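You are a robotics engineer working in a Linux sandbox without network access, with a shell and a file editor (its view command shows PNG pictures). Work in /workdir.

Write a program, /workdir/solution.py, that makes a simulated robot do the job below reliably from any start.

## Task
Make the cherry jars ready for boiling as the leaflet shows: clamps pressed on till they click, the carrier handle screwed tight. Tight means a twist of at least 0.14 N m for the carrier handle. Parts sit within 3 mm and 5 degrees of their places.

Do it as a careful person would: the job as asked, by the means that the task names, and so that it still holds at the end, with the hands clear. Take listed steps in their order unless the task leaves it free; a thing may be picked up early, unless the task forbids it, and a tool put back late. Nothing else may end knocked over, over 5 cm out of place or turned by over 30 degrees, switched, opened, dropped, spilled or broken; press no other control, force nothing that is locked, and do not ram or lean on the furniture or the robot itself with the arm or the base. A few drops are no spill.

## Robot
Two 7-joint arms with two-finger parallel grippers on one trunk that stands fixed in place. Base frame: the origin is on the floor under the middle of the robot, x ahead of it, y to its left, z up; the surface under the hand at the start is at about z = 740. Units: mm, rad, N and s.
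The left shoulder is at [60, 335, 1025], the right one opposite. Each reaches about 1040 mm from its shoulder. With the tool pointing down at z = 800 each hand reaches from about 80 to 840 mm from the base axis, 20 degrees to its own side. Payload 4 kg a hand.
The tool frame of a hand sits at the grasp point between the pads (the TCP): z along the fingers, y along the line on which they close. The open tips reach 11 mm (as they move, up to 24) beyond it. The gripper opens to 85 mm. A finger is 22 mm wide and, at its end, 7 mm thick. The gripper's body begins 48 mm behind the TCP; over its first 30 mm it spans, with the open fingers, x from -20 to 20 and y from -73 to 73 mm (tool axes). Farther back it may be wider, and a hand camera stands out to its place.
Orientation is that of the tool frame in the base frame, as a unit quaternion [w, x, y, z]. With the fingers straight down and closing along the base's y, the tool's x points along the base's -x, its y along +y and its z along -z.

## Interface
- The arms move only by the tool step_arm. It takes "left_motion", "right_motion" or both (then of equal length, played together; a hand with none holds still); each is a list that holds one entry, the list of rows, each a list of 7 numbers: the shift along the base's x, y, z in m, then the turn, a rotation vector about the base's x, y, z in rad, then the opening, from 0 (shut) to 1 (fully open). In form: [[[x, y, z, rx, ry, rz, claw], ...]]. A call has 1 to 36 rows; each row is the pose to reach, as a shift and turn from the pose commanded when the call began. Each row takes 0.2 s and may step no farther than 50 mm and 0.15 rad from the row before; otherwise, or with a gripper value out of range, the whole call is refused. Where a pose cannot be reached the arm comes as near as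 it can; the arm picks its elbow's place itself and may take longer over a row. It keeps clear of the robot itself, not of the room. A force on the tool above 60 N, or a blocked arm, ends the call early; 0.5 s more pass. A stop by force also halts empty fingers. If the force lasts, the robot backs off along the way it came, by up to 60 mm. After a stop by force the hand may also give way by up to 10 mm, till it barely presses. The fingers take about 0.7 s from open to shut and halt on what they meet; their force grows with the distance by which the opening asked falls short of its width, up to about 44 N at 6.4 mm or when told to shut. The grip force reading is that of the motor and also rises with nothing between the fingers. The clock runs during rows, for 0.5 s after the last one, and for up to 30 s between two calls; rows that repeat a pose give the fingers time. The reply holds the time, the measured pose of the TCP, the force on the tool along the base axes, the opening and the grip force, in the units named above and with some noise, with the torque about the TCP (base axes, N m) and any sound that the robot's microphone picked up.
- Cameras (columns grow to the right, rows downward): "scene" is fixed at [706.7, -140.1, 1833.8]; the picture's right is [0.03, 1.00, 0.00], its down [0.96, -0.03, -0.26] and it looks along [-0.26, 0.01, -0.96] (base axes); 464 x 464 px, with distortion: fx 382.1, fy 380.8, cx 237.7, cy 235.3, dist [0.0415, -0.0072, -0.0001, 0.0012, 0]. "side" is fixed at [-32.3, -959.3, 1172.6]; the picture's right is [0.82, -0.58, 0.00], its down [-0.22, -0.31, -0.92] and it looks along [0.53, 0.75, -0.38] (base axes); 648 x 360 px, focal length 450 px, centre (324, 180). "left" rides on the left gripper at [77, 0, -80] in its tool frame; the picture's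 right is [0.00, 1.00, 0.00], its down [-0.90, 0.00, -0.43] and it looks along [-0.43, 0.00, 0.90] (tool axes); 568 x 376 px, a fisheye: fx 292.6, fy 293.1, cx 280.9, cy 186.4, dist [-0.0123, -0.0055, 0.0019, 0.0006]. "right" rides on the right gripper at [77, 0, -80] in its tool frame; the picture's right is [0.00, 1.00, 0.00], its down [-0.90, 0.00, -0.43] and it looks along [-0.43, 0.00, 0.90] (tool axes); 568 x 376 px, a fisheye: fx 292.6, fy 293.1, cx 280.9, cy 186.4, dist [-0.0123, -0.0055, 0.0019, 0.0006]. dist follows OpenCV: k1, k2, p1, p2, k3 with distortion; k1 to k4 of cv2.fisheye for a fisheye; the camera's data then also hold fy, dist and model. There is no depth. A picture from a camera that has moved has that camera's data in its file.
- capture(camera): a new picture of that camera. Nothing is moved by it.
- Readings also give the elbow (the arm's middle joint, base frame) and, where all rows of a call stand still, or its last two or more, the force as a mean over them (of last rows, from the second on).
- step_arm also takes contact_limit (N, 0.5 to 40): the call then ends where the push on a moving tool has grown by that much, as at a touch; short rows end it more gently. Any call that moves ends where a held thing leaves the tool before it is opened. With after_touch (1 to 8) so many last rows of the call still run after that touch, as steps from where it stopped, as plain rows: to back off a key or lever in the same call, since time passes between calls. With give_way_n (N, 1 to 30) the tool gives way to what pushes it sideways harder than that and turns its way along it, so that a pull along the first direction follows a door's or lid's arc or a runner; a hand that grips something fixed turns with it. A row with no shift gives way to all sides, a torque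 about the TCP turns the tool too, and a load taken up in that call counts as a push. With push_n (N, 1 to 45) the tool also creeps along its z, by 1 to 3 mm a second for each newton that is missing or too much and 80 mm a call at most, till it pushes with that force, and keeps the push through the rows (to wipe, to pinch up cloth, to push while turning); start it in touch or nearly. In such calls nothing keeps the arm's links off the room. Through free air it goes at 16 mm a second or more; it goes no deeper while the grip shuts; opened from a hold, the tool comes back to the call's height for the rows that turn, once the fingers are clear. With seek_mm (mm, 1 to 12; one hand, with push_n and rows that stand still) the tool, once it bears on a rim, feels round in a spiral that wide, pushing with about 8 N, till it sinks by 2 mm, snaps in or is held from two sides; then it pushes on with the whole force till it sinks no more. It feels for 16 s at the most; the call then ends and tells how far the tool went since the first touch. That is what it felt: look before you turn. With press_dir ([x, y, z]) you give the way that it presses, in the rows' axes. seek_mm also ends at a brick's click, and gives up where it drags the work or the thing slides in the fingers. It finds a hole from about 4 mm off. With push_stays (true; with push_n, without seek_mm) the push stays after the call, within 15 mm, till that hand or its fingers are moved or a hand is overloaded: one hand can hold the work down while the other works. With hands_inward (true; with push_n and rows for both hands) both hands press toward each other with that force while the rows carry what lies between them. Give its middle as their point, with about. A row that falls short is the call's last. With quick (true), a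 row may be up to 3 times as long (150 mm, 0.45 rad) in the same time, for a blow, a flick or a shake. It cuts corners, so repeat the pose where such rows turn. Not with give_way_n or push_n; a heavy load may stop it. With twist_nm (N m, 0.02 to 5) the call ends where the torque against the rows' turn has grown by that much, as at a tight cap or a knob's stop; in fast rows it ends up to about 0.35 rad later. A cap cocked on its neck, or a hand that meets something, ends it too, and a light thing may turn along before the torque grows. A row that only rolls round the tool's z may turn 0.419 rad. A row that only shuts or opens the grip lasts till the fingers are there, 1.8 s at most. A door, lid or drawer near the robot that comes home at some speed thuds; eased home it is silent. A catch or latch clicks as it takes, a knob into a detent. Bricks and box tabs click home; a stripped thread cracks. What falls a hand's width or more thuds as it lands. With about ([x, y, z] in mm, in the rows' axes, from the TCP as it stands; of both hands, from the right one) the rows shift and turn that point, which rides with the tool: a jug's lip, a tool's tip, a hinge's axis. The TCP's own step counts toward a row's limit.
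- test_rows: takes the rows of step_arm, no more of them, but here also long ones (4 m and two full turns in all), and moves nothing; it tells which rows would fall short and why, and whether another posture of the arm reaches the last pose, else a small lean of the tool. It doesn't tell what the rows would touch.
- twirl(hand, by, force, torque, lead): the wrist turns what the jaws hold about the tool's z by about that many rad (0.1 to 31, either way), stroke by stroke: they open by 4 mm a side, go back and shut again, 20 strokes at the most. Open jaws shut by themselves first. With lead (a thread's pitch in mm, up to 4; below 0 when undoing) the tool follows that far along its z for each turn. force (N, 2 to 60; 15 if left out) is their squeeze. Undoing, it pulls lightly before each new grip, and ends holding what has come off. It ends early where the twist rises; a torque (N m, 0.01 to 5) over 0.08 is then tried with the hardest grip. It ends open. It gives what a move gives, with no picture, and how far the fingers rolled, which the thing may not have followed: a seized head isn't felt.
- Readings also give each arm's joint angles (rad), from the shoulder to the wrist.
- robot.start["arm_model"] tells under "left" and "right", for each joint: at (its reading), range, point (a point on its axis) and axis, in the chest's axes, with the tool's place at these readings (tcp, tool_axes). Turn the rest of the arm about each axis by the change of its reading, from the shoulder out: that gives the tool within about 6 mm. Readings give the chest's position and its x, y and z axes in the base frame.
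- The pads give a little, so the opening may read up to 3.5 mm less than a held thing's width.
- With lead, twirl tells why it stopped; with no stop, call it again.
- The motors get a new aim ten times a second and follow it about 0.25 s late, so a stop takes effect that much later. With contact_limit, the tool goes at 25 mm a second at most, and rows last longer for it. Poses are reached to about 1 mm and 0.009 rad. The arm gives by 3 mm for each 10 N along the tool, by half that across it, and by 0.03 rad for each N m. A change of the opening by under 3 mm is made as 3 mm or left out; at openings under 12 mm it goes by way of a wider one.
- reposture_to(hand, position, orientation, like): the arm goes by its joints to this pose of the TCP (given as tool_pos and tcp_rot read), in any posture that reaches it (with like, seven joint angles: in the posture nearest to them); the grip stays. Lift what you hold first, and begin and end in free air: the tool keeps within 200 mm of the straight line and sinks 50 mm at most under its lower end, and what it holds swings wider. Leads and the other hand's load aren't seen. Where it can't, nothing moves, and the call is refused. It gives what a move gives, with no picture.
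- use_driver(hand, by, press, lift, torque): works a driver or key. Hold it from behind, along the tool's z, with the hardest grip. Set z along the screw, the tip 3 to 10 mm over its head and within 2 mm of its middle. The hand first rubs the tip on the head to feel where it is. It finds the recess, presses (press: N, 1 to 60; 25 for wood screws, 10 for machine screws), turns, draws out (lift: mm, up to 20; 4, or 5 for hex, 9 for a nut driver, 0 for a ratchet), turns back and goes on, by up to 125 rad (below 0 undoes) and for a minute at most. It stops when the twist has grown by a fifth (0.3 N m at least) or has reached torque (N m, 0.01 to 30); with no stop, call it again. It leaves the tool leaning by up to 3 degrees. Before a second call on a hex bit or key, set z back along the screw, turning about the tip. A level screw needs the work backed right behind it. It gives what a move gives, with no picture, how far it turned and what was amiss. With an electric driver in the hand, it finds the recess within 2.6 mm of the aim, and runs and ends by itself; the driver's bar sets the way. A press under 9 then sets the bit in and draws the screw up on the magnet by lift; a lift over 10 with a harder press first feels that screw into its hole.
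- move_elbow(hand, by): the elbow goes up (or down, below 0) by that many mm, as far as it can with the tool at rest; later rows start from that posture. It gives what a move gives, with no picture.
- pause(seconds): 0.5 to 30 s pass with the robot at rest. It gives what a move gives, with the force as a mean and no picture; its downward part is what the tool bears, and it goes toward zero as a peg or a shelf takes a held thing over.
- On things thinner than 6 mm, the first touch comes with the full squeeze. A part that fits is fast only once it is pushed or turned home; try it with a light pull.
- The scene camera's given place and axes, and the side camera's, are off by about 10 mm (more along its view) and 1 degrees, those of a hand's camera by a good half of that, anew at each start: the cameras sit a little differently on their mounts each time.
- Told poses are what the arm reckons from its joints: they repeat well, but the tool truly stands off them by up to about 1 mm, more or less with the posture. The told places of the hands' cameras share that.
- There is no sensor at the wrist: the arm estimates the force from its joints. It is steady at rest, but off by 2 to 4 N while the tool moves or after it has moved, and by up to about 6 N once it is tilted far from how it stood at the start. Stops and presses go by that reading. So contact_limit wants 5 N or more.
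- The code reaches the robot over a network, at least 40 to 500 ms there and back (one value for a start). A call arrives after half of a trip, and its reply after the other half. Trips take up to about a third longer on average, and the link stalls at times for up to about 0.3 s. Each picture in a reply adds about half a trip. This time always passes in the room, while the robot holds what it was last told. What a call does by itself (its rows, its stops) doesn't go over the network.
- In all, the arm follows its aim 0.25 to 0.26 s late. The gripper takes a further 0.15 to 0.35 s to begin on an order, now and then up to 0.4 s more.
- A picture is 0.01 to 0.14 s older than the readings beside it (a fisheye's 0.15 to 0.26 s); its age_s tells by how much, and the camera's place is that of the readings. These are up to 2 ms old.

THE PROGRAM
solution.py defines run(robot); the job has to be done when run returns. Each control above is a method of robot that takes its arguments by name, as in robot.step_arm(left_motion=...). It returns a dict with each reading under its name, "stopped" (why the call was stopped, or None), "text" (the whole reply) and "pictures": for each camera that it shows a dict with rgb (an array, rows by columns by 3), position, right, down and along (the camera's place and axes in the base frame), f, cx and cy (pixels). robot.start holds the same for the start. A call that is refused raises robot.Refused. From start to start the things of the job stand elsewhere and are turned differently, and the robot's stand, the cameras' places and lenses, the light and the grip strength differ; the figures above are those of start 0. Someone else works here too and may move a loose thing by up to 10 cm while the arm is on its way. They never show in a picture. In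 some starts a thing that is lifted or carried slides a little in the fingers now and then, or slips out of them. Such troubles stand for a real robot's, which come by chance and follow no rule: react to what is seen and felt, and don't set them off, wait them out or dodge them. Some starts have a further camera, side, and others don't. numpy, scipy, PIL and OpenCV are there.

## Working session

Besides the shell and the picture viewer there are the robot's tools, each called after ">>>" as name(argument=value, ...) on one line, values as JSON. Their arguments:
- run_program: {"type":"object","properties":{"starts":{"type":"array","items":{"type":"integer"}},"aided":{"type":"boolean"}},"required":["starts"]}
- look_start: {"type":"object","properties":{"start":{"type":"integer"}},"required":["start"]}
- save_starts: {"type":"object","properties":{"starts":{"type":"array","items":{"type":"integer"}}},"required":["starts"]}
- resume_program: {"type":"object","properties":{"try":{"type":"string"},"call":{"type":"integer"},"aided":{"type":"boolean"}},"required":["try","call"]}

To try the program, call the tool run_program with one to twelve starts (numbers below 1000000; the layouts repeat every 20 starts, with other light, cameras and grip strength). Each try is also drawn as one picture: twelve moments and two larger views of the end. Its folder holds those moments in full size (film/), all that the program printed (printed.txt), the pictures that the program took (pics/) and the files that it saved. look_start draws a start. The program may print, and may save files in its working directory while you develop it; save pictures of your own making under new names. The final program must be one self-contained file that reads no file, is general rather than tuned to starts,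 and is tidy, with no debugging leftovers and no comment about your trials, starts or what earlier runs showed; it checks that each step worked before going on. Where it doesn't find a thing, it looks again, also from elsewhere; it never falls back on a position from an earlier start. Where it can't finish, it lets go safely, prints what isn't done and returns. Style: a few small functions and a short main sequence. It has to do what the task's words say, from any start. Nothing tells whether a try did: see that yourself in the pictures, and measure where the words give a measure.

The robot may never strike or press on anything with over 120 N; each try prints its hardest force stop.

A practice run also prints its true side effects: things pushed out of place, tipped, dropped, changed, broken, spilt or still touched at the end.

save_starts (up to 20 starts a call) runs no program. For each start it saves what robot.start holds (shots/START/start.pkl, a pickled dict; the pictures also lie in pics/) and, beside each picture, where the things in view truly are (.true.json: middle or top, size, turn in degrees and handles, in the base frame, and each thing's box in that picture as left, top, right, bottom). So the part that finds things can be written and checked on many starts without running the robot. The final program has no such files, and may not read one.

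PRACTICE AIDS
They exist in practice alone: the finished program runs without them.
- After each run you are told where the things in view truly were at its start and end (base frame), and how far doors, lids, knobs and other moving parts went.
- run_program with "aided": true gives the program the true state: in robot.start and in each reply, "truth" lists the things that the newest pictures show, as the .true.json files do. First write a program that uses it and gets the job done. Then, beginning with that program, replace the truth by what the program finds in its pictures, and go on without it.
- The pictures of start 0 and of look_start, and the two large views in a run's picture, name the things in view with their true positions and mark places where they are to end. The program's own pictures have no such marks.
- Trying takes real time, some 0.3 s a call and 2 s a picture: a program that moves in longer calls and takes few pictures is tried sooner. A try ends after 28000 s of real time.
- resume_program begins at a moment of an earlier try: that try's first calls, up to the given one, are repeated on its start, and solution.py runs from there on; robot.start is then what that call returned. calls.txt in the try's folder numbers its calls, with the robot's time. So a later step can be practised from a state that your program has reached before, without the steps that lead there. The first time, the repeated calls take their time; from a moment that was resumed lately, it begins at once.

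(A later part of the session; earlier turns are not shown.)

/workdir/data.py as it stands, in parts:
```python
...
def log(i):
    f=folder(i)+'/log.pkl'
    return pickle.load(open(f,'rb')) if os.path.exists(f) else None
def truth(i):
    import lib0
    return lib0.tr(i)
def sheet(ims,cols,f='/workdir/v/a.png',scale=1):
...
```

```bash
cd /workdir; ls; cat src/a_geo.py src/b_arm.py
```

```text
base.py
cal0.py
calall.py
colstat.py
data.py
datarun.py
dev.py
dv.py
fix006.npy
lib0.py
main.py
mont.py
mounts.pkl
mounts2.pkl
o1
o2
pics
runs
shots
solution.py
src
start0
t1.py
t2.py
t3.py
t4.py
t5.py
t6.py
t7.py
t8.py
v
"""Get three cherry jars ready for the boiler, in the leaflet's order.

Jars into the carrier's cups, then rings, lids and clamps onto the jars, then
the handle onto the carrier's stud and the thermometer into the handle.
Poses are 4 x 4 matrices in the base frame; lengths are mm, angles degrees.
"""
from dataclasses import dataclass, field

import cv2
import numpy as np
from numpy.linalg import inv, norm
from scipy.optimize import least_squares
from scipy.spatial.transform import Rotation

TABLE = 740.0


class Setback(Exception):
    """A step did not work out."""


# ---------------------------------------------------------------- geometry

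def shift(x=0.0, y=0.0, z=0.0):
    """The pose (or poses, for arrays) of a plain shift."""
    xyz = np.stack(np.broadcast_arrays(x, y, z), -1)
    out = np.tile(np.eye(4), xyz.shape[:-1] + (1, 1))
    out[..., :3, 3] = xyz
    return out


def turn(axis, degrees):
    """The pose (or poses, for an array) of a turn about 'x', 'y' or 'z'."""
    angle = np.radians(degrees)
    i, j = {"x": (1, 2), "y": (2, 0), "z": (0, 1)}[axis]
    out = np.tile(np.eye(4), angle.shape + (1, 1))
    out[..., i, i] = out[..., j, j] = np.cos(angle)
    out[..., j, i], out[..., i, j] = np.sin(angle), -np.sin(angle)
    return out


def nudge(six):
    """The pose (or poses) of a shift and a rotation vector, given as six numbers."""
    out = shift(*six.T[:3])
    out[..., :3, :3] = Rotation.from_rotvec(six[..., 3:], degrees=True).as_matrix()
    return out


def every(first, second):
    """All products of two sets of poses."""
    return (first.reshape(-1, 1, 4, 4) @ second.reshape(1, -1, 4, 4)).reshape(-1, 4, 4)


def apply(pose, points):
    return np.asarray(points, float) @ pose[..., :3, :3].swapaxes(-1, -2) + pose[..., None, :3, 3]


def gap(a, b):
    """The level distance between two poses."""
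    return norm(a[..., :2, 3] - b[..., :2, 3], axis=-1)


def heading(vector):
    return np.degrees(np.arctan2(vector[..., 1], vector[..., 0]))


def wrap(degrees):
    return (degrees + 180) % 360 - 180


def pointing(yaw, lean=0.0):
    """A tool pointing down, its camera behind it as seen along yaw, leaning to the camera's side."""
    return turn("z", yaw) @ turn("y", 180 - np.asarray(lean))


# -------------------------------------------------------------------- arms

UPPER_ARM, FOREARM, WRIST_TO_TCP = 420.8, 314.3, 310.0
LONGEST_SPAN = 722.0
FULL_OPENING = 85.0
TRAVEL_HEIGHT = 915.0
CAMERA = shift(77, 0, -80)


def tip_reach(width):
    """How far the finger tips stand beyond the TCP at this opening."""
    return np.sqrt(57.0 ** 2 - (width / 2 - 6.3) ** 2) - 33.0


def finger_blocks(width):
    """The corners of the blocks that make up the fingers at this opening, in the tool's frame."""
    tip, half = tip_reach(width), width / 2
    sizes = [(11.5, (half - 0.5, half + 8), (tip - 40, tip)), (11, (half, half + 16), (tip - 40, tip - 9)),
             (18, (0.8 * half, half + 26), (-70, tip - 40)), (38, (0, 40), (-70, -62))]
    return np.array([[(a, side * b, c) for a in (-x, x) for b in ys for c in zs]
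                     for x, ys, zs in sizes for side in (1, -1)])


class Arm:
    def __init__(self, robot, side):
        self.robot, self.side = robot, side
        self.sign = 1 if side == "left" else -1
        self.shoulder = np.array([60.0, 335.0 * self.sign, 1025.0])
        self.rest = shift(290, 320 if side == "left" else -520, 1010) @ pointing(90 * self.sign)
        self.mount = np.eye(4)
        self.note(robot.start)
        self.aim, self.opening = self.pose, FULL_OPENING

    def note(self, reply):
        """Take over the readings of a reply."""
        w, x, y, z = reply[self.side + "_tcp_rot"]
        self.pose = shift(*reply[self.side + "_tool_pos"])
        self.pose[:3, :3] = Rotation.from_quat([x, y, z, w]).as_matrix()
        self.width = reply[self.side + "_width"]
        self.roll = 180 - self.sign * np.degrees(reply[self.side + "_joint angles"][6])
        self.elbow = np.array(reply[self.side + "_elbow"])
        self.reply = reply

    def wrist(self, poses):
        """The wrist's place, from the shoulder."""
        return poses[..., :3, 3] - WRIST_TO_TCP * poses[..., :3, 2] - self.shoulder

    def posture(self, poses):
        """Span from shoulder to wrist, and the wrist's swing, bend and roll, with the elbow up."""
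        wrist = self.wrist(poses)
        span = norm(wrist, axis=-1)
        fold = (span ** 2 + FOREARM ** 2 - UPPER_ARM ** 2) / (2 * span * FOREARM)
        slope = np.arcsin(wrist[..., 2] / span) - np.arccos(np.clip(fold, -1, 1))
        forearm = turn("z", heading(wrist)) @ turn("y", 90 - np.degrees(slope))
        tool = forearm[..., :3, :3].swapaxes(-1, -2) @ poses[..., :3, :3]
        bend = np.degrees(np.arccos(np.clip(tool[..., 2, 2], -1, 1)))
        roll = np.degrees(np.arctan2(-tool[..., 2, 1], -tool[..., 2, 0])) % 360
        return span, heading(tool[..., 2]), bend, roll

    def strain(self, poses):
        """How awkward these poses are for the arm; infinite where it should not go."""
        span, swing, bend, roll = self.posture(poses)
        x, y, _ = np.moveaxis(self.wrist(poses) + self.shoulder, -1, 0)
        own_side = (y < 380) & (y > -260) if self.side == "left" else np.hypot(x - 290, y - 320) > 250
        fine = (own_side & (x > 210) & (span > 290) & (span < LONGEST_SPAN) & (abs(swing) < 115)
                & (bend > 17) & (bend < 108) & (abs(roll - 180) < 155))
        cost = np.maximum(span - 670, 0) / 50 + np.maximum(abs(roll - 180) - 125, 0) / 30
        return np.where(fine, cost + np.maximum(32 - bend, 0) / 15, np.inf)

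    def within_reach(self, pose):
        """The pose, drawn level toward the shoulder if it lies too far out."""
        wrist = self.wrist(pose)
        over = 1 - np.sqrt((LONGEST_SPAN + 3) ** 2 - wrist[2] ** 2) / np.hypot(*wrist[:2])
        return shift(*(-max(over, 0) * wrist[:2])) @ pose

    def path(self, goals, step):
        """Poses a row apart through the goals; the wrist rolls the way that its joint allows."""
        out, start, roll = [], self.aim, self.roll
        for goal in goals:
            first, last = (Rotation.from_matrix((p @ pointing(0))[:3, :3]).as_euler("ZYX", degrees=True)
                           for p in (start, goal))
            angles = wrap(last - first)
            if abs(angles).max() > 5 or gap(start, goal) > 40:
                end_roll = self.posture(goal)[3]
                needed = end_roll - roll + wrap(heading(self.wrist(goal)) - heading(self.wrist(start)))
                angles[0], roll = needed + wrap(angles[0] - needed), end_roll
            way = goal[:3, 3] - start[:3, 3]
            count = int(np.ceil(max(norm(way) / step, norm(angles) / 7.5, 1e-3)))
            for part in np.arange(1, count + 1) / count:
                yaw, pitch, bank = first + part * angles
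                between = turn("z", yaw) @ turn("y", pitch) @ turn("x", bank) @ pointing(0)
                out.append(self.within_reach(shift(*(start[:3, 3] + part * way)) @ between))
            start = goal
        return out

    def move(self, *goals, opening=None, step=42.0, **options):
        """Go through the goals and rest for a row; returns why the arm stopped early, if it did."""
        if opening is not None:
            self.opening = opening
        poses = self.path(goals or [self.aim], step)
        poses.append(poses[-1])
        for first in range(0, len(poses) - 1, 35):
            part = poses[first:first + 36]
            rows = [[*(p[:3, 3] - self.aim[:3, 3]) / 1000,
                     *Rotation.from_matrix(p[:3, :3] @ self.aim[:3, :3].T).as_rotvec(),
                     self.opening / FULL_OPENING] for p in part]
            self.note(self.robot.step_arm(**{self.side + "_motion": [np.array(rows).tolist()]}, **options))
            miss = self.pose[:3, 3] - part[-1][:3, 3]
            if self.reply["stopped"] or norm(miss) > 2.5:
                self.aim = self.pose
            else:
                self.aim = shift(*(0.3 * miss)) @ part[-1]
            if self.reply["stopped"]:
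                return self.reply["stopped"]
        return None

    def raise_elbow(self):
        """Keep the elbow over the arm's line, away from the wall and from the trunk."""
        wrist = self.wrist(self.pose)
        aside = (self.elbow - self.shoulder) @ [-wrist[1], wrist[0], 0] / np.hypot(*wrist[:2])
        if abs(aside) > 70:
            self.note(self.robot.move_elbow(hand=self.side, by=150))

    def travel(self, goal, height=TRAVEL_HEIGHT, **options):
        """Go up, across and down to the goal."""
        self.raise_elbow()
        ends = [shift(z=max(height - p[2, 3], 0)) @ p for p in (self.aim, goal)]
        stopped = self.move(*ends, goal, **options)
        if stopped or norm(self.pose[:3, 3] - self.within_reach(goal)[:3, 3]) > 20:
            raise Setback(f"the {self.side} hand did not get there ({stopped})")
```

```bash
cd /workdir; cat src/c_view.py src/d_kinds.py; cat dev.py data.py t7.py
```

```text
# ---------------------------------------------------------------- pictures

def ramp(values, low, high):
    return np.clip((values - low) / (high - low), 0, 1)


def colours(rgb):
    """How well each pixel fits each named look, judged against the counter's wood."""
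    logs = np.log(cv2.GaussianBlur(rgb, (0, 0), 0.8) + 8)
    red, green, blue = np.moveaxis(logs, -1, 0)
    woody = (red - blue > 0.25) & (abs(red - green - 0.22) < 0.17) & (green > blue + 0.1) & (green > 4.3)
    usual = np.median(logs[woody], axis=0) if woody.sum() > 2000 else np.float32([5.2, 5.0, 4.7])
    red, green, blue = np.moveaxis(logs - usual, -1, 0)
    cool, pale = green - red, blue - green
    wood = ramp(np.hypot(cool, pale), 0.18, 0.1) * ramp(green, -1.0, -0.7)
    grey = ramp(pale, 0.1, 0.2) * ramp(abs(cool - 0.2), 0.22, 0.12)
    lines = [cv2.morphologyEx(image, cv2.MORPH_TOPHAT, np.ones((7, 7))) for image in (0.5 * blue, cool + pale)]
    return {"wood": wood, "other": 1 - wood, "grey": grey,
            "pit": ramp(cv2.morphologyEx(green, cv2.MORPH_BLACKHAT, np.ones((41, 41))), 0.3, 0.55),
            "green": np.maximum(ramp(cool, 0.22, 0.3), 0.8 * grey * ramp(green, -0.1, 0.1)),
            "red": np.maximum(ramp(cool, -0.13, -0.25), 0.7 * grey * ramp(cool, 0.24, 0.18)),
            "glint": cv2.dilate(ramp(np.maximum(*lines), 0.05, 0.12), np.ones((3, 3)))}


def edge_field(rgb):
    """The edges' strength and doubled direction per pixel, each edge scaled to its own contrast."""
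    smooth = cv2.GaussianBlur(np.sqrt(rgb / rgb.mean()), (0, 0), 0.9)
    dx, dy = cv2.Scharr(smooth, -1, 1, 0) / 32, cv2.Scharr(smooth, -1, 0, 1) / 32
    peak = cv2.blur(cv2.dilate((dx * dx + dy * dy).sum(-1), np.ones((3, 3))), (3, 3))
    return np.dstack([(dx * dx - dy * dy).sum(-1), (2 * dx * dy).sum(-1)]) / (peak[..., None] + 0.012 ** 2)


def read(image, u, v):
    """The image's values at these tables of columns and rows."""
    return np.concatenate([cv2.remap(image, u[i:i + 30000], v[i:i + 30000], cv2.INTER_LINEAR)
                           for i in range(0, len(u), 30000)])


class View:
    """A picture from a hand's camera, with the fingers blanked out unless they are asked for."""

    def __init__(self, arm, picture=None, fingers=False):
        self.lens = picture or arm.robot.capture(camera=arm.side)["pictures"][arm.side]
        self.arm, self.tool = arm, arm.pose
        self.told = arm.pose @ CAMERA
        self.told[:3, :3] = np.column_stack([self.lens[axis] for axis in ("right", "down", "along")])
        rgb = self.lens["rgb"].astype(np.float32)
        clear = self.unhidden(rgb.shape[:2], [] if fingers else finger_blocks(arm.width))
        self.colours = {name: fit * clear for name, fit in {**colours(rgb), "any": 1}.items()}
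        self.edges = edge_field(rgb) * clear[..., None]
        self.soft_edges = [cv2.GaussianBlur(self.edges, (0, 0), blur) * (1 + blur / 2) for blur in (3, 1.2)]

    @property
    def eye(self):
        return (self.told @ self.arm.mount)[:3, 3]

    def pixels(self, poses, points):
        """Columns and rows of the points, for each pose."""
        relative = (inv(self.told @ self.arm.mount) @ poses).astype(np.float32)
        points = np.float32(np.column_stack([points, np.ones(len(points))])).T
        x, y, z = (relative[..., axis, :] @ points for axis in range(3))
        off = np.sqrt(x * x + y * y) + 1e-6
        angle = np.arctan2(off, z)
        scale = angle * np.polyval(np.float32([*self.lens["dist"][::-1], 1]), angle * angle) / off
        return x * scale * self.lens["f"] + self.lens["cx"], y * scale * self.lens["fy"] + self.lens["cy"]

    def unhidden(self, size, blocks):
        """1 inside the lens' circle, except on these blocks of the hand."""
        mask = np.zeros(size, np.float32)
        cv2.circle(mask, (round(self.lens["cx"]), round(self.lens["cy"])), round(1.02 * self.lens["f"]), 1, -1)
        for corners in blocks:
            outline = np.column_stack(self.pixels(self.tool, corners))
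            cv2.fillConvexPoly(mask, cv2.convexHull(outline.round().astype(np.int32)), 0)
        return mask

    def share(self, colour, poses, points):
        """For each pose, the share of the points that have this look."""
        return read(self.colours[colour], *self.pixels(poses.reshape(-1, 4, 4), points)).mean(-1)

    def match(self, outline, poses, edges):
        """For each pose, how well the outline's strokes lie along the edges, from 0 to 1."""
        (u, v), (u2, v2) = self.pixels(poses, outline.mean(1)), self.pixels(poses, outline[:, 1])
        du, dv, field = u2 - u, v2 - v, read(edges, u, v)
        along = field[..., 0] * (dv * dv - du * du) - field[..., 1] * 2 * du * dv
        return (along / (du * du + dv * dv + 1e-9)).mean(-1)

    def fit(self, outline, guess, spread, pivot, doubt=0.01):
        """The pose near the guess that suits the picture best, and its match.

        The spread is the leeway in shifts along and turns about the pivot's axes.
        """
        spread, dice = np.array(spread, float), np.random.default_rng(0)
        mean, scatter, held = np.zeros(6), np.eye(6), inv(pivot) @ guess
        for edges in 2 * self.soft_edges[:1] + 3 * self.soft_edges[1:] + 4 * [self.edges]:
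            tries = dice.multivariate_normal(mean, scatter, 70 * np.count_nonzero(spread)) * (spread > 0)
            matches = self.match(outline, pivot @ nudge(tries * spread) @ held, edges)
            best = tries[np.argsort(doubt * (tries ** 2).sum(1) - matches)[:len(tries) // 14]]
            mean, scatter = best.mean(0), 0.15 * scatter + 1.2 * np.cov(best.T)
        pose = pivot @ nudge(mean * spread) @ held
        return pose, self.match(outline, pose[None], self.edges)[0]


def strokes(*lines, length=3.0):
    """Polylines, cut into short strokes: the form in which outlines are matched."""
    out = []
    for line in lines:
        line = np.array(line, float)
        for a, b in zip(line, line[1:]):
            ends = np.linspace(a, b, max(round(norm(b - a) / length), 1) + 1)
            out += zip(ends, ends[1:])
    return np.array(out)


def arc(radius, z, start=0, end=360, count=None):
    """Points on a level circle about the z axis."""
    angle = np.radians(np.linspace(start, end, count or max(round(radius * (end - start) / 200), 8) + 1))
    return np.column_stack([radius * np.cos(angle), radius * np.sin(angle), np.full(len(angle), z)])


def spots(radius, z, count):
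    return arc(radius, z, count=count + 1)[1:]


# ------------------------------------------------------------------- parts

@dataclass(eq=False)
class Kind:
    """What a part looks like, in its own frame: upright, with the origin in the middle of its foot."""
    name: str
    outline: np.ndarray         # for a round part: as seen from its +x side
    marks: list                 # (colour, points); the first lies round the upright axis of a resting pose
    rests: list                 # the ways it lies, from a place on the counter
    solids: list                # (half length, half width, corner radius, bottom, top)
    yaws: int = 0               # how many turns a search tries; 0 for a round part


def both_sides(*lines):
    return [np.array(line) * [1, side, 1] for line in lines for side in (1, -1)]


def clamp_profile(out):
    """The clamp's sheet as seen edge on, moved outward by so much."""
    leg = np.array([(34.5 + out, 7, 1), (31.75 + out, 7, 5), (31.75 + out, 7, 24 + out)])
    loop = np.array([(10.3 + out, 7, 25), (10.3 + out, 7, 36.5 + out)])
    return [np.vstack([half, half[::-1] * [-1, 1, 1]]) for half in (leg, loop)]


def cylinder(radius, bottom, top):
    return radius, radius, radius, bottom, top


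FINGERS = strokes(*both_sides([(10.6, 49.6, -26), (10.6, 49.6, 8), (10.6, 44.4, 8), (10.6, 44.4, -26)],
                              [(6.4, 42.4, 10.2), (-8.2, 42.4, 10.2)], [(-10.2, 42.4, 8), (-10.2, 42.4, -26)]), length=2)
HOLES = every(turn("z", [30, 150, 270]), turn("z", [0, 9, -9, 0, 18, -18]) @ shift([45, 65, 65, 87, 87, 87], 0, 10))
HOLE = strokes(arc(4.15, 0))

CARRIER = Kind("carrier", apply(HOLES, HOLE.reshape(-1, 3)).reshape(-1, 2, 3),
               [("grey", np.vstack([spots(100, 10, 12), spots(20, 10, 4)])), ("wood", spots(118, 10, 16)),
                ("pit", HOLES[:, :3, 3])],
               [shift()], [cylinder(105, 0, 28)], 120)
JAR = Kind("jar", strokes(arc(30, 75.3), arc(21.5, 71), arc(26.5, 0, -60, 60)),
           [("red", np.vstack([spots(19, 71, 8), spots(8, 71, 3)])), ("wood", spots(38, 75, 12))],
           [shift()], [cylinder(30, 0, 83)])
RING = Kind("ring", strokes(arc(29.2, 1, 12, 348), arc(23.3, 1), [(30, 5, 1), (38.2, 5, 1), (38.2, -5, 1), (30, -5, 1)]),
            [("red", spots(26, 1, 12)), ("wood", spots(55, -10, 12)), ("red", [(32, 0, 1), (35, 2, 1), (35, -2, 1)])],
            [shift(z=22)], [cylinder(29, 0, 2)], 72)
LID = Kind("lid", strokes(arc(27.5, 11, 90, 270), arc(28.75, 0, -90, 90)),
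           [("green", np.vstack([spots(25, 8, 12), spots(10, 11, 3)])), ("wood", spots(37, 6, 12))],
           [shift()], [cylinder(29, 0, 11)])
CLAMP = Kind("clamp", strokes(*clamp_profile(1), *clamp_profile(-1)),
             [("glint", [(0, 7, 24)]), ("wood", spots(22, 0, 12)[:, [0, 2, 1]] * [2, 1, 1.4] + [0, -7, 24]),
              ("glint", strokes(*clamp_profile(0), length=8).mean(1))],
             [shift(y=24, z=7) @ turn("x", 90)], [(36, 7, 0, 0, 25), (11, 7, 0, 24, 37)], 72)
HANDLE = Kind("handle", strokes(*both_sides([(0, 9, 0), (0, 9, 104)], [(0, 16.5, 104), (0, 16.5, 128)]),
                                arc(9, 0, -90, 90), arc(16.5, 104, -90, 90), arc(16.5, 128, -90, 90)),
              [("other", spots(11, 0, 8)[:, [2, 0, 1]] + [0, 0, 116]), ("wood", spots(30, 0, 12)[:, [2, 0, 1]] + [0, 0, 116]),
               ("grey", [(0, 0, z) for z in range(6, 100, 12)]), ("wood", [(0, y, z) for y in (-18, 18) for z in (0, 30, 60)] + [(0, 0, -10)])],
              [shift(z=16.9) @ turn("y", -94.4 + 8.8) @ shift(z=-116)], [cylinder(9, 0, 104), cylinder(16.5, 104, 128)], 90)
THERMOMETER = Kind("thermometer", strokes(arc(6, 106), arc(9, 103, 90, 270), arc(9, 95, -80, 80),
                                          *both_sides([(0, 9, 54), (0, 9, 100)])),
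                   [("red", spots(6, 103, 6)), ("wood", spots(17, 100, 12)), ("grey", [(0, 0, 56), (0, 0, 66)])],
                   [shift(z=5)], [cylinder(4, 0, 52), cylinder(9, 52, 106)])
BLOCK = Kind("block", strokes(arc(10.25, 35) + [35, 0, 0], [(65, 30, 35), (-65, 30, 35), (-65, -30, 35), (65, -30, 35), (65, 30, 35)]),
             [("pit", spots(7, 35, 6) + [35, 0, 0]), ("wood", spots(16, 35, 12) + [35, 0, 0]), ("other", [(-40, 0, 35), (-40, 0, 70)])],
             [shift(-35)], [(65, 30, 0, 0, 35)], 90)


def facing(poses, eye):
    """The poses of a round part, turned about its axis so that +x is toward the eye."""
    return poses @ turn("z", heading(apply(inv(poses), [eye])[..., 0, :]))


def search(view, kind, middle, radius):
    """The parts of this kind that the view may show near this place, as (match, pose)."""
    steps = np.arange(-radius, radius + 1, 3.0)
    grid = shift(middle[0] + steps[:, None], middle[1] + steps, TABLE).reshape(-1, 4, 4)
    found = []
    for rest in kind.rests:
        core, around = (view.share(colour, grid, apply(rest, points)) for colour, points in kind.marks[:2])
        likely = np.argsort(-core * around)[:min(1500, 1 + np.sum((core > 0.55) & (around > 0.4)))]
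        poses = every(grid[likely], turn("z", np.linspace(0, 360, kind.yaws or 1, endpoint=False)) @ rest)
        shares = [view.share(colour, poses, points) for colour, points in kind.marks]
        likeness = np.prod(shares, axis=0) ** (1 / len(shares))
        for _ in range(5):
            best = likeness.argmax()
            if likeness[best] < 0.55:
                break
            guess = poses[best] if kind.yaws else facing(poses[best], view.eye)
            pose, match = view.fit(kind.outline, guess, [2.5, 2.5, 0, 0, 0, 4 * bool(kind.yaws)], guess @ inv(rest))
            found.append((match, pose, likeness[best]))
            likeness[gap(poses @ inv(rest), guess @ inv(rest)) < 30] = 0
    return found
from data import *
import types
src=''.join(open(f).read() for f in sorted(glob.glob('/workdir/src/[a-d]_*.py')))
exec(src)
MOUNTS=pickle.load(open('/workdir/mounts.pkl','rb'))
M2=pickle.load(open("/workdir/mounts2.pkl","rb"))
def holemount(i): return M2[i]
def oldmount(i):
    m=MOUNTS[i,'right'].copy(); m[3:]=np.degrees(m[3:]); return nudge(m)
def mkview(l,mount,width=85.,fingers=False):
    a=types.SimpleNamespace(pose=l['pose'],width=l.get('width',width),mount=mount,side=l['side'])
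    v=View(a,l['pic'],fingers); v.rgb=l['pic']['rgb']; return v
def draw(v,outline,pose,half=80,sc=3,col=(0,255,255),centre=None):
    u,w=v.pixels(pose,outline.mean(1))
    c=np.array([(u.min()+u.max())/2,(w.min()+w.max())/2] if centre is None else centre).round().astype(int)
    M=np.array([[sc,0,(half-c[0])*sc],[0,sc,(half-c[1])*sc]],float)
    im=cv2.warpAffine(v.rgb,M,(int(2*half*sc),)*2,flags=cv2.INTER_CUBIC)
    for a,b in zip(u,w): cv2.circle(im,(int(round((a-c[0]+half)*sc)),int(round((b-c[1]+half)*sc))),1,col,-1)
    return im
def label(im,t): cv2.putText(im,t,(3,14),cv2.FONT_HERSHEY_SIMPLEX,0.45,(255,255,255),1); return im
def views(tags,side='right',starts=range(20)):
    for i in starts:
        for l in log(i) or []:
            if l['side']==side and l['tag'] in tags: yield i,l,mkview(l,holemount(i))
def face(v,p): return shift(*p)@turn('z',heading(v.eye-p))
def tune(shape,p,items,spread,keys=None,rounds=3,rng=1.5):
    for it in range(rounds):
        F=shape(**p); fit=[v.fit(F,g,spread) for v,g in items]
        D=np.array([(inv(g)@f[0])[:3,3] for (v,g),f in zip(items,fit)])
        print(p,D.mean(0).round(2),D.std(0).round(2),np.percentile([f[1] for f in fit],[0,10,50,100]).round(2))
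        if it==rounds-1: break
        poses=[f[0]@shift(*-D.mean(0)) for f in fit]
        for k in list(keys or p)*2:
            c=p[k]+np.linspace(-rng,rng,13)
            sc=[]
            for x in c:
                F=shape(**{**p,k:x}); sc.append(sum(v.match(v.edges,F,q[None])[0] for (v,g),q in zip(items,poses)))
            p[k]=round(float(c[np.argmax(sc)]),2)
    return p,fit
def slim(v):
    v.colours=None; v.all_edges=None; v.clear=None; return v
def nearest(l,name): return min((t for t in l['truth'] if t['name']==name),key=lambda t:np.hypot(*(t['centre'][:2]-l['pose'][:2,3])))
import pickle,glob,json,numpy as np,cv2,os
def folder(i): return f'/workdir/runs/{"014" if i<12 else "015"}_start{i}'
def log(i):
    f=folder(i)+'/log.pkl'
    return pickle.load(open(f,'rb')) if os.path.exists(f) else None
def truth(i):
    import lib0
    return lib0.tr(i)
def sheet(ims,cols,f='/workdir/v/a.png',scale=1):
    ims=list(ims); h=max(i.shape[0] for i in ims); w=max(i.shape[1] for i in ims)
    ims=[np.pad(i if i.ndim==3 else np.dstack([i]*3),((0,h-i.shape[0]),(0,w-i.shape[1]),(0,0))) for i in ims]
    while len(ims)%cols: ims.append(np.zeros_like(ims[0]))
    im=np.vstack([np.hstack(ims[r:r+cols]) for r in range(0,len(ims),cols)])
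    im=np.clip(im,0,255).astype(np.uint8)
    if scale!=1: im=cv2.resize(im,None,fx=scale,fy=scale,interpolation=cv2.INTER_AREA)
    cv2.imwrite(f,im[...,::-1])
from dev import *
import time,sys
NAMES={'carrier':'jar carrier','jar':'cherry jar','ring':'rubber ring','lid':'glass lid','clamp':'spring clamp','handle':'carrier handle','thermometer':'thermometer','block':'holder block'}
MID={'carrier':(0,0,14),'jar':(0,0,41),'ring':(4.5,0,1),'lid':(0,0,5),'clamp':(0,0,18.5),'handle':(0,0,64),'thermometer':(0,0,53),'block':(0,0,17)}
kinds=[k for k in(CARRIER,JAR,RING,LID,CLAMP,HANDLE,THERMOMETER,BLOCK) if len(sys.argv)<2 or k.name in sys.argv[1:]]
T={k.name:0 for k in kinds}; TP={k.name:{} for k in kinds}; FP={k.name:[] for k in kinds}; E={k.name:[] for k in kinds}
for i in eval(os.environ.get('S','range(20)')):
    L=log(i)
    if not L: continue
    tr=truth(i)+[t for l in L for t in l['truth'] if t['name']=='holder block'][:1]
    ml=None
    for n,l in enumerate(L):
        if l['tag']!='survey': continue
        if l['side']=='left' and ml is None:
            v=mkview(l,np.eye(4),fingers=True); fp,m=v.fit(FINGERS,v.tool,[6,6,6,0,0,0],v.tool,0); ml=inv(v.told)@v.tool@inv(fp)@v.told
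            if m<0.6: print('fingers',i,m)
        v=mkview(l,holemount(i) if l['side']=='right' else ml)
        for k in kinds:
            t0=time.time(); F=search(v,k,v.eye,330); T[k.name]+=time.time()-t0
            tt=[t for t in tr if t['name']==NAMES[k.name]]
            for t in tt: TP[k.name].setdefault((i,*t['centre'][:2]),(0,0))
            for m,p,lk in F:
                c=apply(p,[MID[k.name]])[0]; d=[norm(c[:2]-t['centre'][:2]) for t in tt]
                if d and min(d)<10:
                    key=(i,*tt[np.argmin(d)]['centre'][:2]); TP[k.name][key]=max(TP[k.name][key],(round(float(m),2),round(float(lk),2))); E[k.name].append(min(d))
                else: FP[k.name].append((round(float(m),2),round(float(lk),2),i,n,int(c[0]),int(c[1]),int(min(d+[999]))))
for k in kinds:
    n=k.name; s=sorted(TP[n].items(),key=lambda x:x[1])
    print(n,'time %.1f'%(T[n]),'err',np.percentile(E[n],[50,95]).round(1),'median',s[len(s)//2][1],'worst',[(a[0],int(a[1]),int(a[2]),*b) for a,b in s[:4]]); print('   FP',len(FP[n]),sorted(FP[n])[::-1][:5])
```

```bash
cd /workdir; cat datarun.py | sed -n 1,400p | tail -80; cat t8.py; cat lib0.py; ls runs | head -60; ls start0/pics; nproc; free -m
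```

```text
CAM=shift(77,0,-80); ALONG=np.array([-0.43,0,0.9028])
def run(robot):
    import pickle
    L,R=Arm(robot,'left'),Arm(robot,'right'); log=[]; T={}
    def pic(a,tag):
        r=robot.capture(camera=a.side); w=a.wrist(a.pose)
        log.append(dict(tag=tag,side=a.side,pic=r['pictures'][a.side],pose=a.pose,truth=r['truth']))
        for t in r['truth']: T[(t['name'],*t['centre'])]=t
    for t in robot.start['truth']: T[(t['name'],*t['centre'])]=t
    L.travel(L.rest)
    for x,y in ((480,-40),(620,-180),(440,-330),(600,-490)):
        R.travel(shift(x,y,1030)@pointing(-90,-10)); pic(R,'survey')
    def view(a,p,d,yaw,leans,tag):
        Y,P=[g.ravel() for g in np.meshgrid(np.arange(0,360,10),leans)]
        C=shift(*p)@pointing(Y,P)@shift(*(-ALONG*d-[77,0,-80]))
        c=a.strain(C)+abs(wrap(Y-yaw))/30+abs(P-leans[0])/15
        if np.isfinite(c.min()): a.travel(C[c.argmin()],height=940); pic(a,tag); return True
    C=[t for t in T.values() if t['name']=='jar carrier'][0]['centre']
    for yaw,d in ((-40,220),(-130,320),(-220,220),(-310,260)): view(R,[C[0],C[1],750],d,yaw,[0,10,20,30,-10,-20],'cal')
    def hover(a,t):
        z={'cherry jar':880,'thermometer':900,'rubber ring':830}.get(t['name'],815)
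        Y,P=[g.ravel() for g in np.meshgrid(np.arange(0,360,10),[0,15,-15,25,-25])]
        G=shift(*t['centre'][:2],z)@pointing(Y,P)
        if t['name']=='rubber ring': Y[:]=t['yaw']+270; G=shift(*t['centre'][:2],z)@pointing(Y,P)@shift(-20,0,0)
        c=a.strain(G)+abs(P)/10+abs(wrap(Y-heading(-a.pose[:3,0])))/200+(G[:,0,0]>0.3)*(G[:,0,3]>560)*3
        if np.isfinite(c.min()): a.travel(G[c.argmin()]); pic(a,t['name'])
    items=[t for t in T.values() if t['name'] in('cherry jar','glass lid','spring clamp','carrier handle','thermometer','rubber ring')]
    for t in sorted(items,key=lambda t:t['centre'][1]):
        if t['centre'][1]<0: hover(R,t)
    R.travel(R.rest)
    for x,y in ((440,190),(590,160),(500,-60)):
        L.travel(shift(x,y,1030)@pointing(90,-10)); pic(L,'survey')
    for yaw,d in ((20,300),(-80,360),(200,360)):
        for dd in (d,d+70,d+140):
            if view(L,[C[0],C[1],750],dd,yaw,[0,10,20,30,-10,-20,-30,-45,-60],'cal'): break
    items=[t for t in T.values() if t['name'] in('cherry jar','glass lid','spring clamp')]
    for t in sorted(items,key=lambda t:t['centre'][1]):
        if t['centre'][1]>=0: hover(L,t)
    pickle.dump(log,open('log.pkl','wb'))
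from dev import *
ims=[]
for i,n in ((1,2),(6,0),(0,17),(7,3)):
    l=log(i)[n]; v=mkview(l,holemount(i) if l['side']=='right' else np.eye(4)); c=v.colours
    ims+=[v.rgb,255*np.dstack([c['red'],c['wood']*.5,c['grey']]),255*np.dstack([c['orange'],c['glint'],c['dark']])]
sheet(ims,3)
import pickle,json,numpy as np,cv2
from PIL import Image
def st(i): return pickle.load(open(f'/workdir/shots/{i}/start.pkl','rb'))
def tr(i):
    out={}
    import glob
    L=[]
    for f in glob.glob(f'/workdir/shots/{i}/pics/*.true.json'):
        for t in json.load(open(f))['things']:
            if not any(t['name']==u['name'] and t['centre']==u['centre'] for u in L): L.append(t)
    return L
002_start1
004_start0
005_start0
006_start0
007_start0
008_start0
009_start0
010_start0
011_start0
012_start0
013_start0
013_start20
014_start0
014_start1
014_start10
014_start11
014_start2
014_start3
014_start4
014_start5
014_start6
014_start7
014_start8
014_start9
015_start12
015_start13
015_start14
015_start15
015_start16
015_start17
015_start18
015_start19
015_start8
000_left.json
000_left.png
000_right.json
000_right.png
000_scene.json
000_scene.png
000_side.json
000_side.png
2
               total        used        free      shared  buff/cache   available
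Mem:            3984         319        3306          13         580        3665
Swap:              0           0           0
```

View /workdir/start0/pics/000_scene.png

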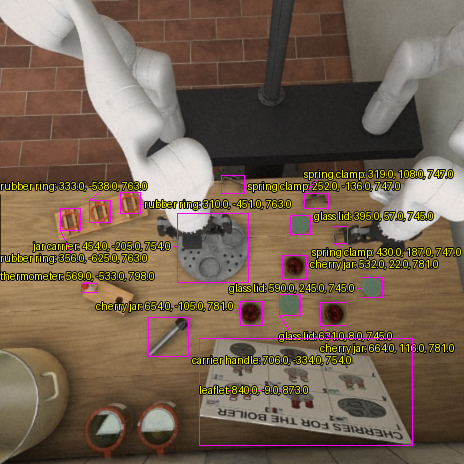

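View /workdir/start0/pics/000_side.png

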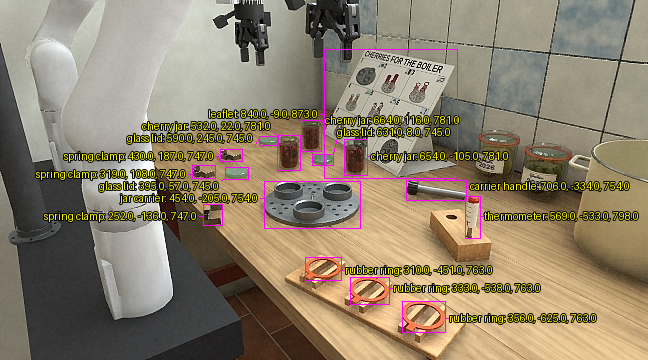

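```bash
cd /workdir; cat > t9.py <<'E'
from dev import *
import sys
i=int(sys.argv[1])
L=log(i)
print([(n,l['tag'],l['side']) for n,l in enumerate(L)])
sheet([l['pic']['rgb'] for l in L if l['tag']=='survey'],3)
E
python t9.py 2; python -c "
from data import *
for t in truth(2): print({k:v for k,v in t.items() if k!='box'})"
```

```text
[(0, 'survey', 'right'), (1, 'survey', 'right'), (2, 'survey', 'right'), (3, 'survey', 'right'), (4, 'cal', 'right'), (5, 'cal', 'right'), (6, 'cal', 'right'), (7, 'cal', 'right'), (8, 'carrier handle', 'right'), (9, 'thermometer', 'right'), (10, 'rubber ring', 'right'), (11, 'rubber ring', 'right'), (12, 'rubber ring', 'right'), (13, 'cherry jar', 'right'), (14, 'glass lid', 'right'), (15, 'spring clamp', 'right'), (16, 'survey', 'left'), (17, 'survey', 'left'), (18, 'survey', 'left'), (19, 'cal', 'left'), (20, 'cal', 'left'), (21, 'cal', 'left'), (22, 'cherry jar', 'left'), (23, 'cherry jar', 'left'), (24, 'glass lid', 'left'), (25, 'spring clamp', 'left'), (26, 'glass lid', 'left'), (27, 'spring clamp', 'left')]
{'name': 'jar carrier', 'centre': [468.0, -148.0, 754.0], 'size': [210.0, 210.0, 28.0], 'yaw': -91.0, 'tilt': 0, 'foot_top_z': [740.0, 768.0]}
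{'name': 'cherry jar', 'centre': [636.0, -187.0, 781.0], 'size': [60.0, 60.0, 83.0], 'yaw': -111.0, 'tilt': 0, 'foot_top_z': [740.0, 823.0]}
{'name': 'rubber ring', 'centre': [366.0, -351.0, 763.0], 'size': [58.0, 67.0, 2.0], 'yaw': -97.0, 'tilt': 0, 'foot_top_z': [762.0, 764.0]}
{'name': 'glass lid', 'centre': [305.0, -125.0, 745.0], 'size': [58.0, 58.0, 11.0], 'yaw': -54.0, 'tilt': 0, 'foot_top_z': [740.0, 751.0]}
{'name': 'cherry jar', 'centre': [413.0, 25.0, 781.0], 'size': [60.0, 60.0, 83.0], 'yaw': 104.0, 'tilt': 0, 'foot_top_z': [740.0, 823.0]}
{'name': 'rubber ring', 'centre': [354.0, -441.0, 763.0], 'size': [58.0, 67.0, 2.0], 'yaw': -97.0, 'tilt': 0, 'foot_top_z': [762.0, 764.0]}
{'name': 'glass lid', 'centre': [568.0, 176.0, 745.0], 'size': [58.0, 58.0, 11.0], 'yaw': 5.0, 'tilt': 0, 'foot_top_z': [740.0, 751.0]}
{'name': 'cherry jar', 'centre': [521.0, 60.0, 781.0], 'size': [60.0, 60.0, 83.0], 'yaw': 84.0, 'tilt': 0, 'foot_top_z': [740.0, 823.0]}
{'name': 'rubber ring', 'centre': [343.0, -530.0, 763.0], 'size': [58.0, 67.0, 2.0], 'yaw': -97.0, 'tilt': 0, 'foot_top_z': [762.0, 764.0]}
{'name': 'glass lid', 'centre': [305.0, 166.0, 745.0], 'size': [58.0, 58.0, 11.0], 'yaw': 166.0, 'tilt': 0, 'foot_top_z': [740.0, 751.0]}
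{'name': 'thermometer', 'centre': [578.0, -531.0, 798.0], 'size': [18.0, 18.0, 106.0], 'yaw': -98.0, 'tilt': 0, 'foot_top_z': [745.0, 851.0]}
{'name': 'spring clamp', 'centre': [654.0, -32.0, 747.0], 'size': [71.0, 14.0, 37.0], 'yaw': 169.0, 'tilt': 90, 'foot_top_z': [740.0, 754.0]}
{'name': 'spring clamp', 'centre': [407.0, 171.0, 747.0], 'size': [71.0, 14.0, 37.0], 'yaw': 18.0, 'tilt': 90, 'foot_top_z': [740.0, 754.0]}
{'name': 'spring clamp', 'centre': [406.0, 348.0, 747.0], 'size': [71.0, 14.0, 37.0], 'yaw': -52.0, 'tilt': 90, 'foot_top_z': [740.0, 754.0]}
{'name': 'carrier handle', 'centre': [534.0, -538.0, 754.0], 'size': [34.0, 34.0, 128.0], 'yaw': -86.0, 'tilt': 86, 'foot_top_z': [732.0, 776.0]}
{'name': 'ring board', 'centre': [360.0, -441.0, 751.0], 'size': [270.0, 90.0, 22.0], 'yaw': -97.0, 'tilt': 0, 'foot_top_z': [740.0, 762.0]}
```

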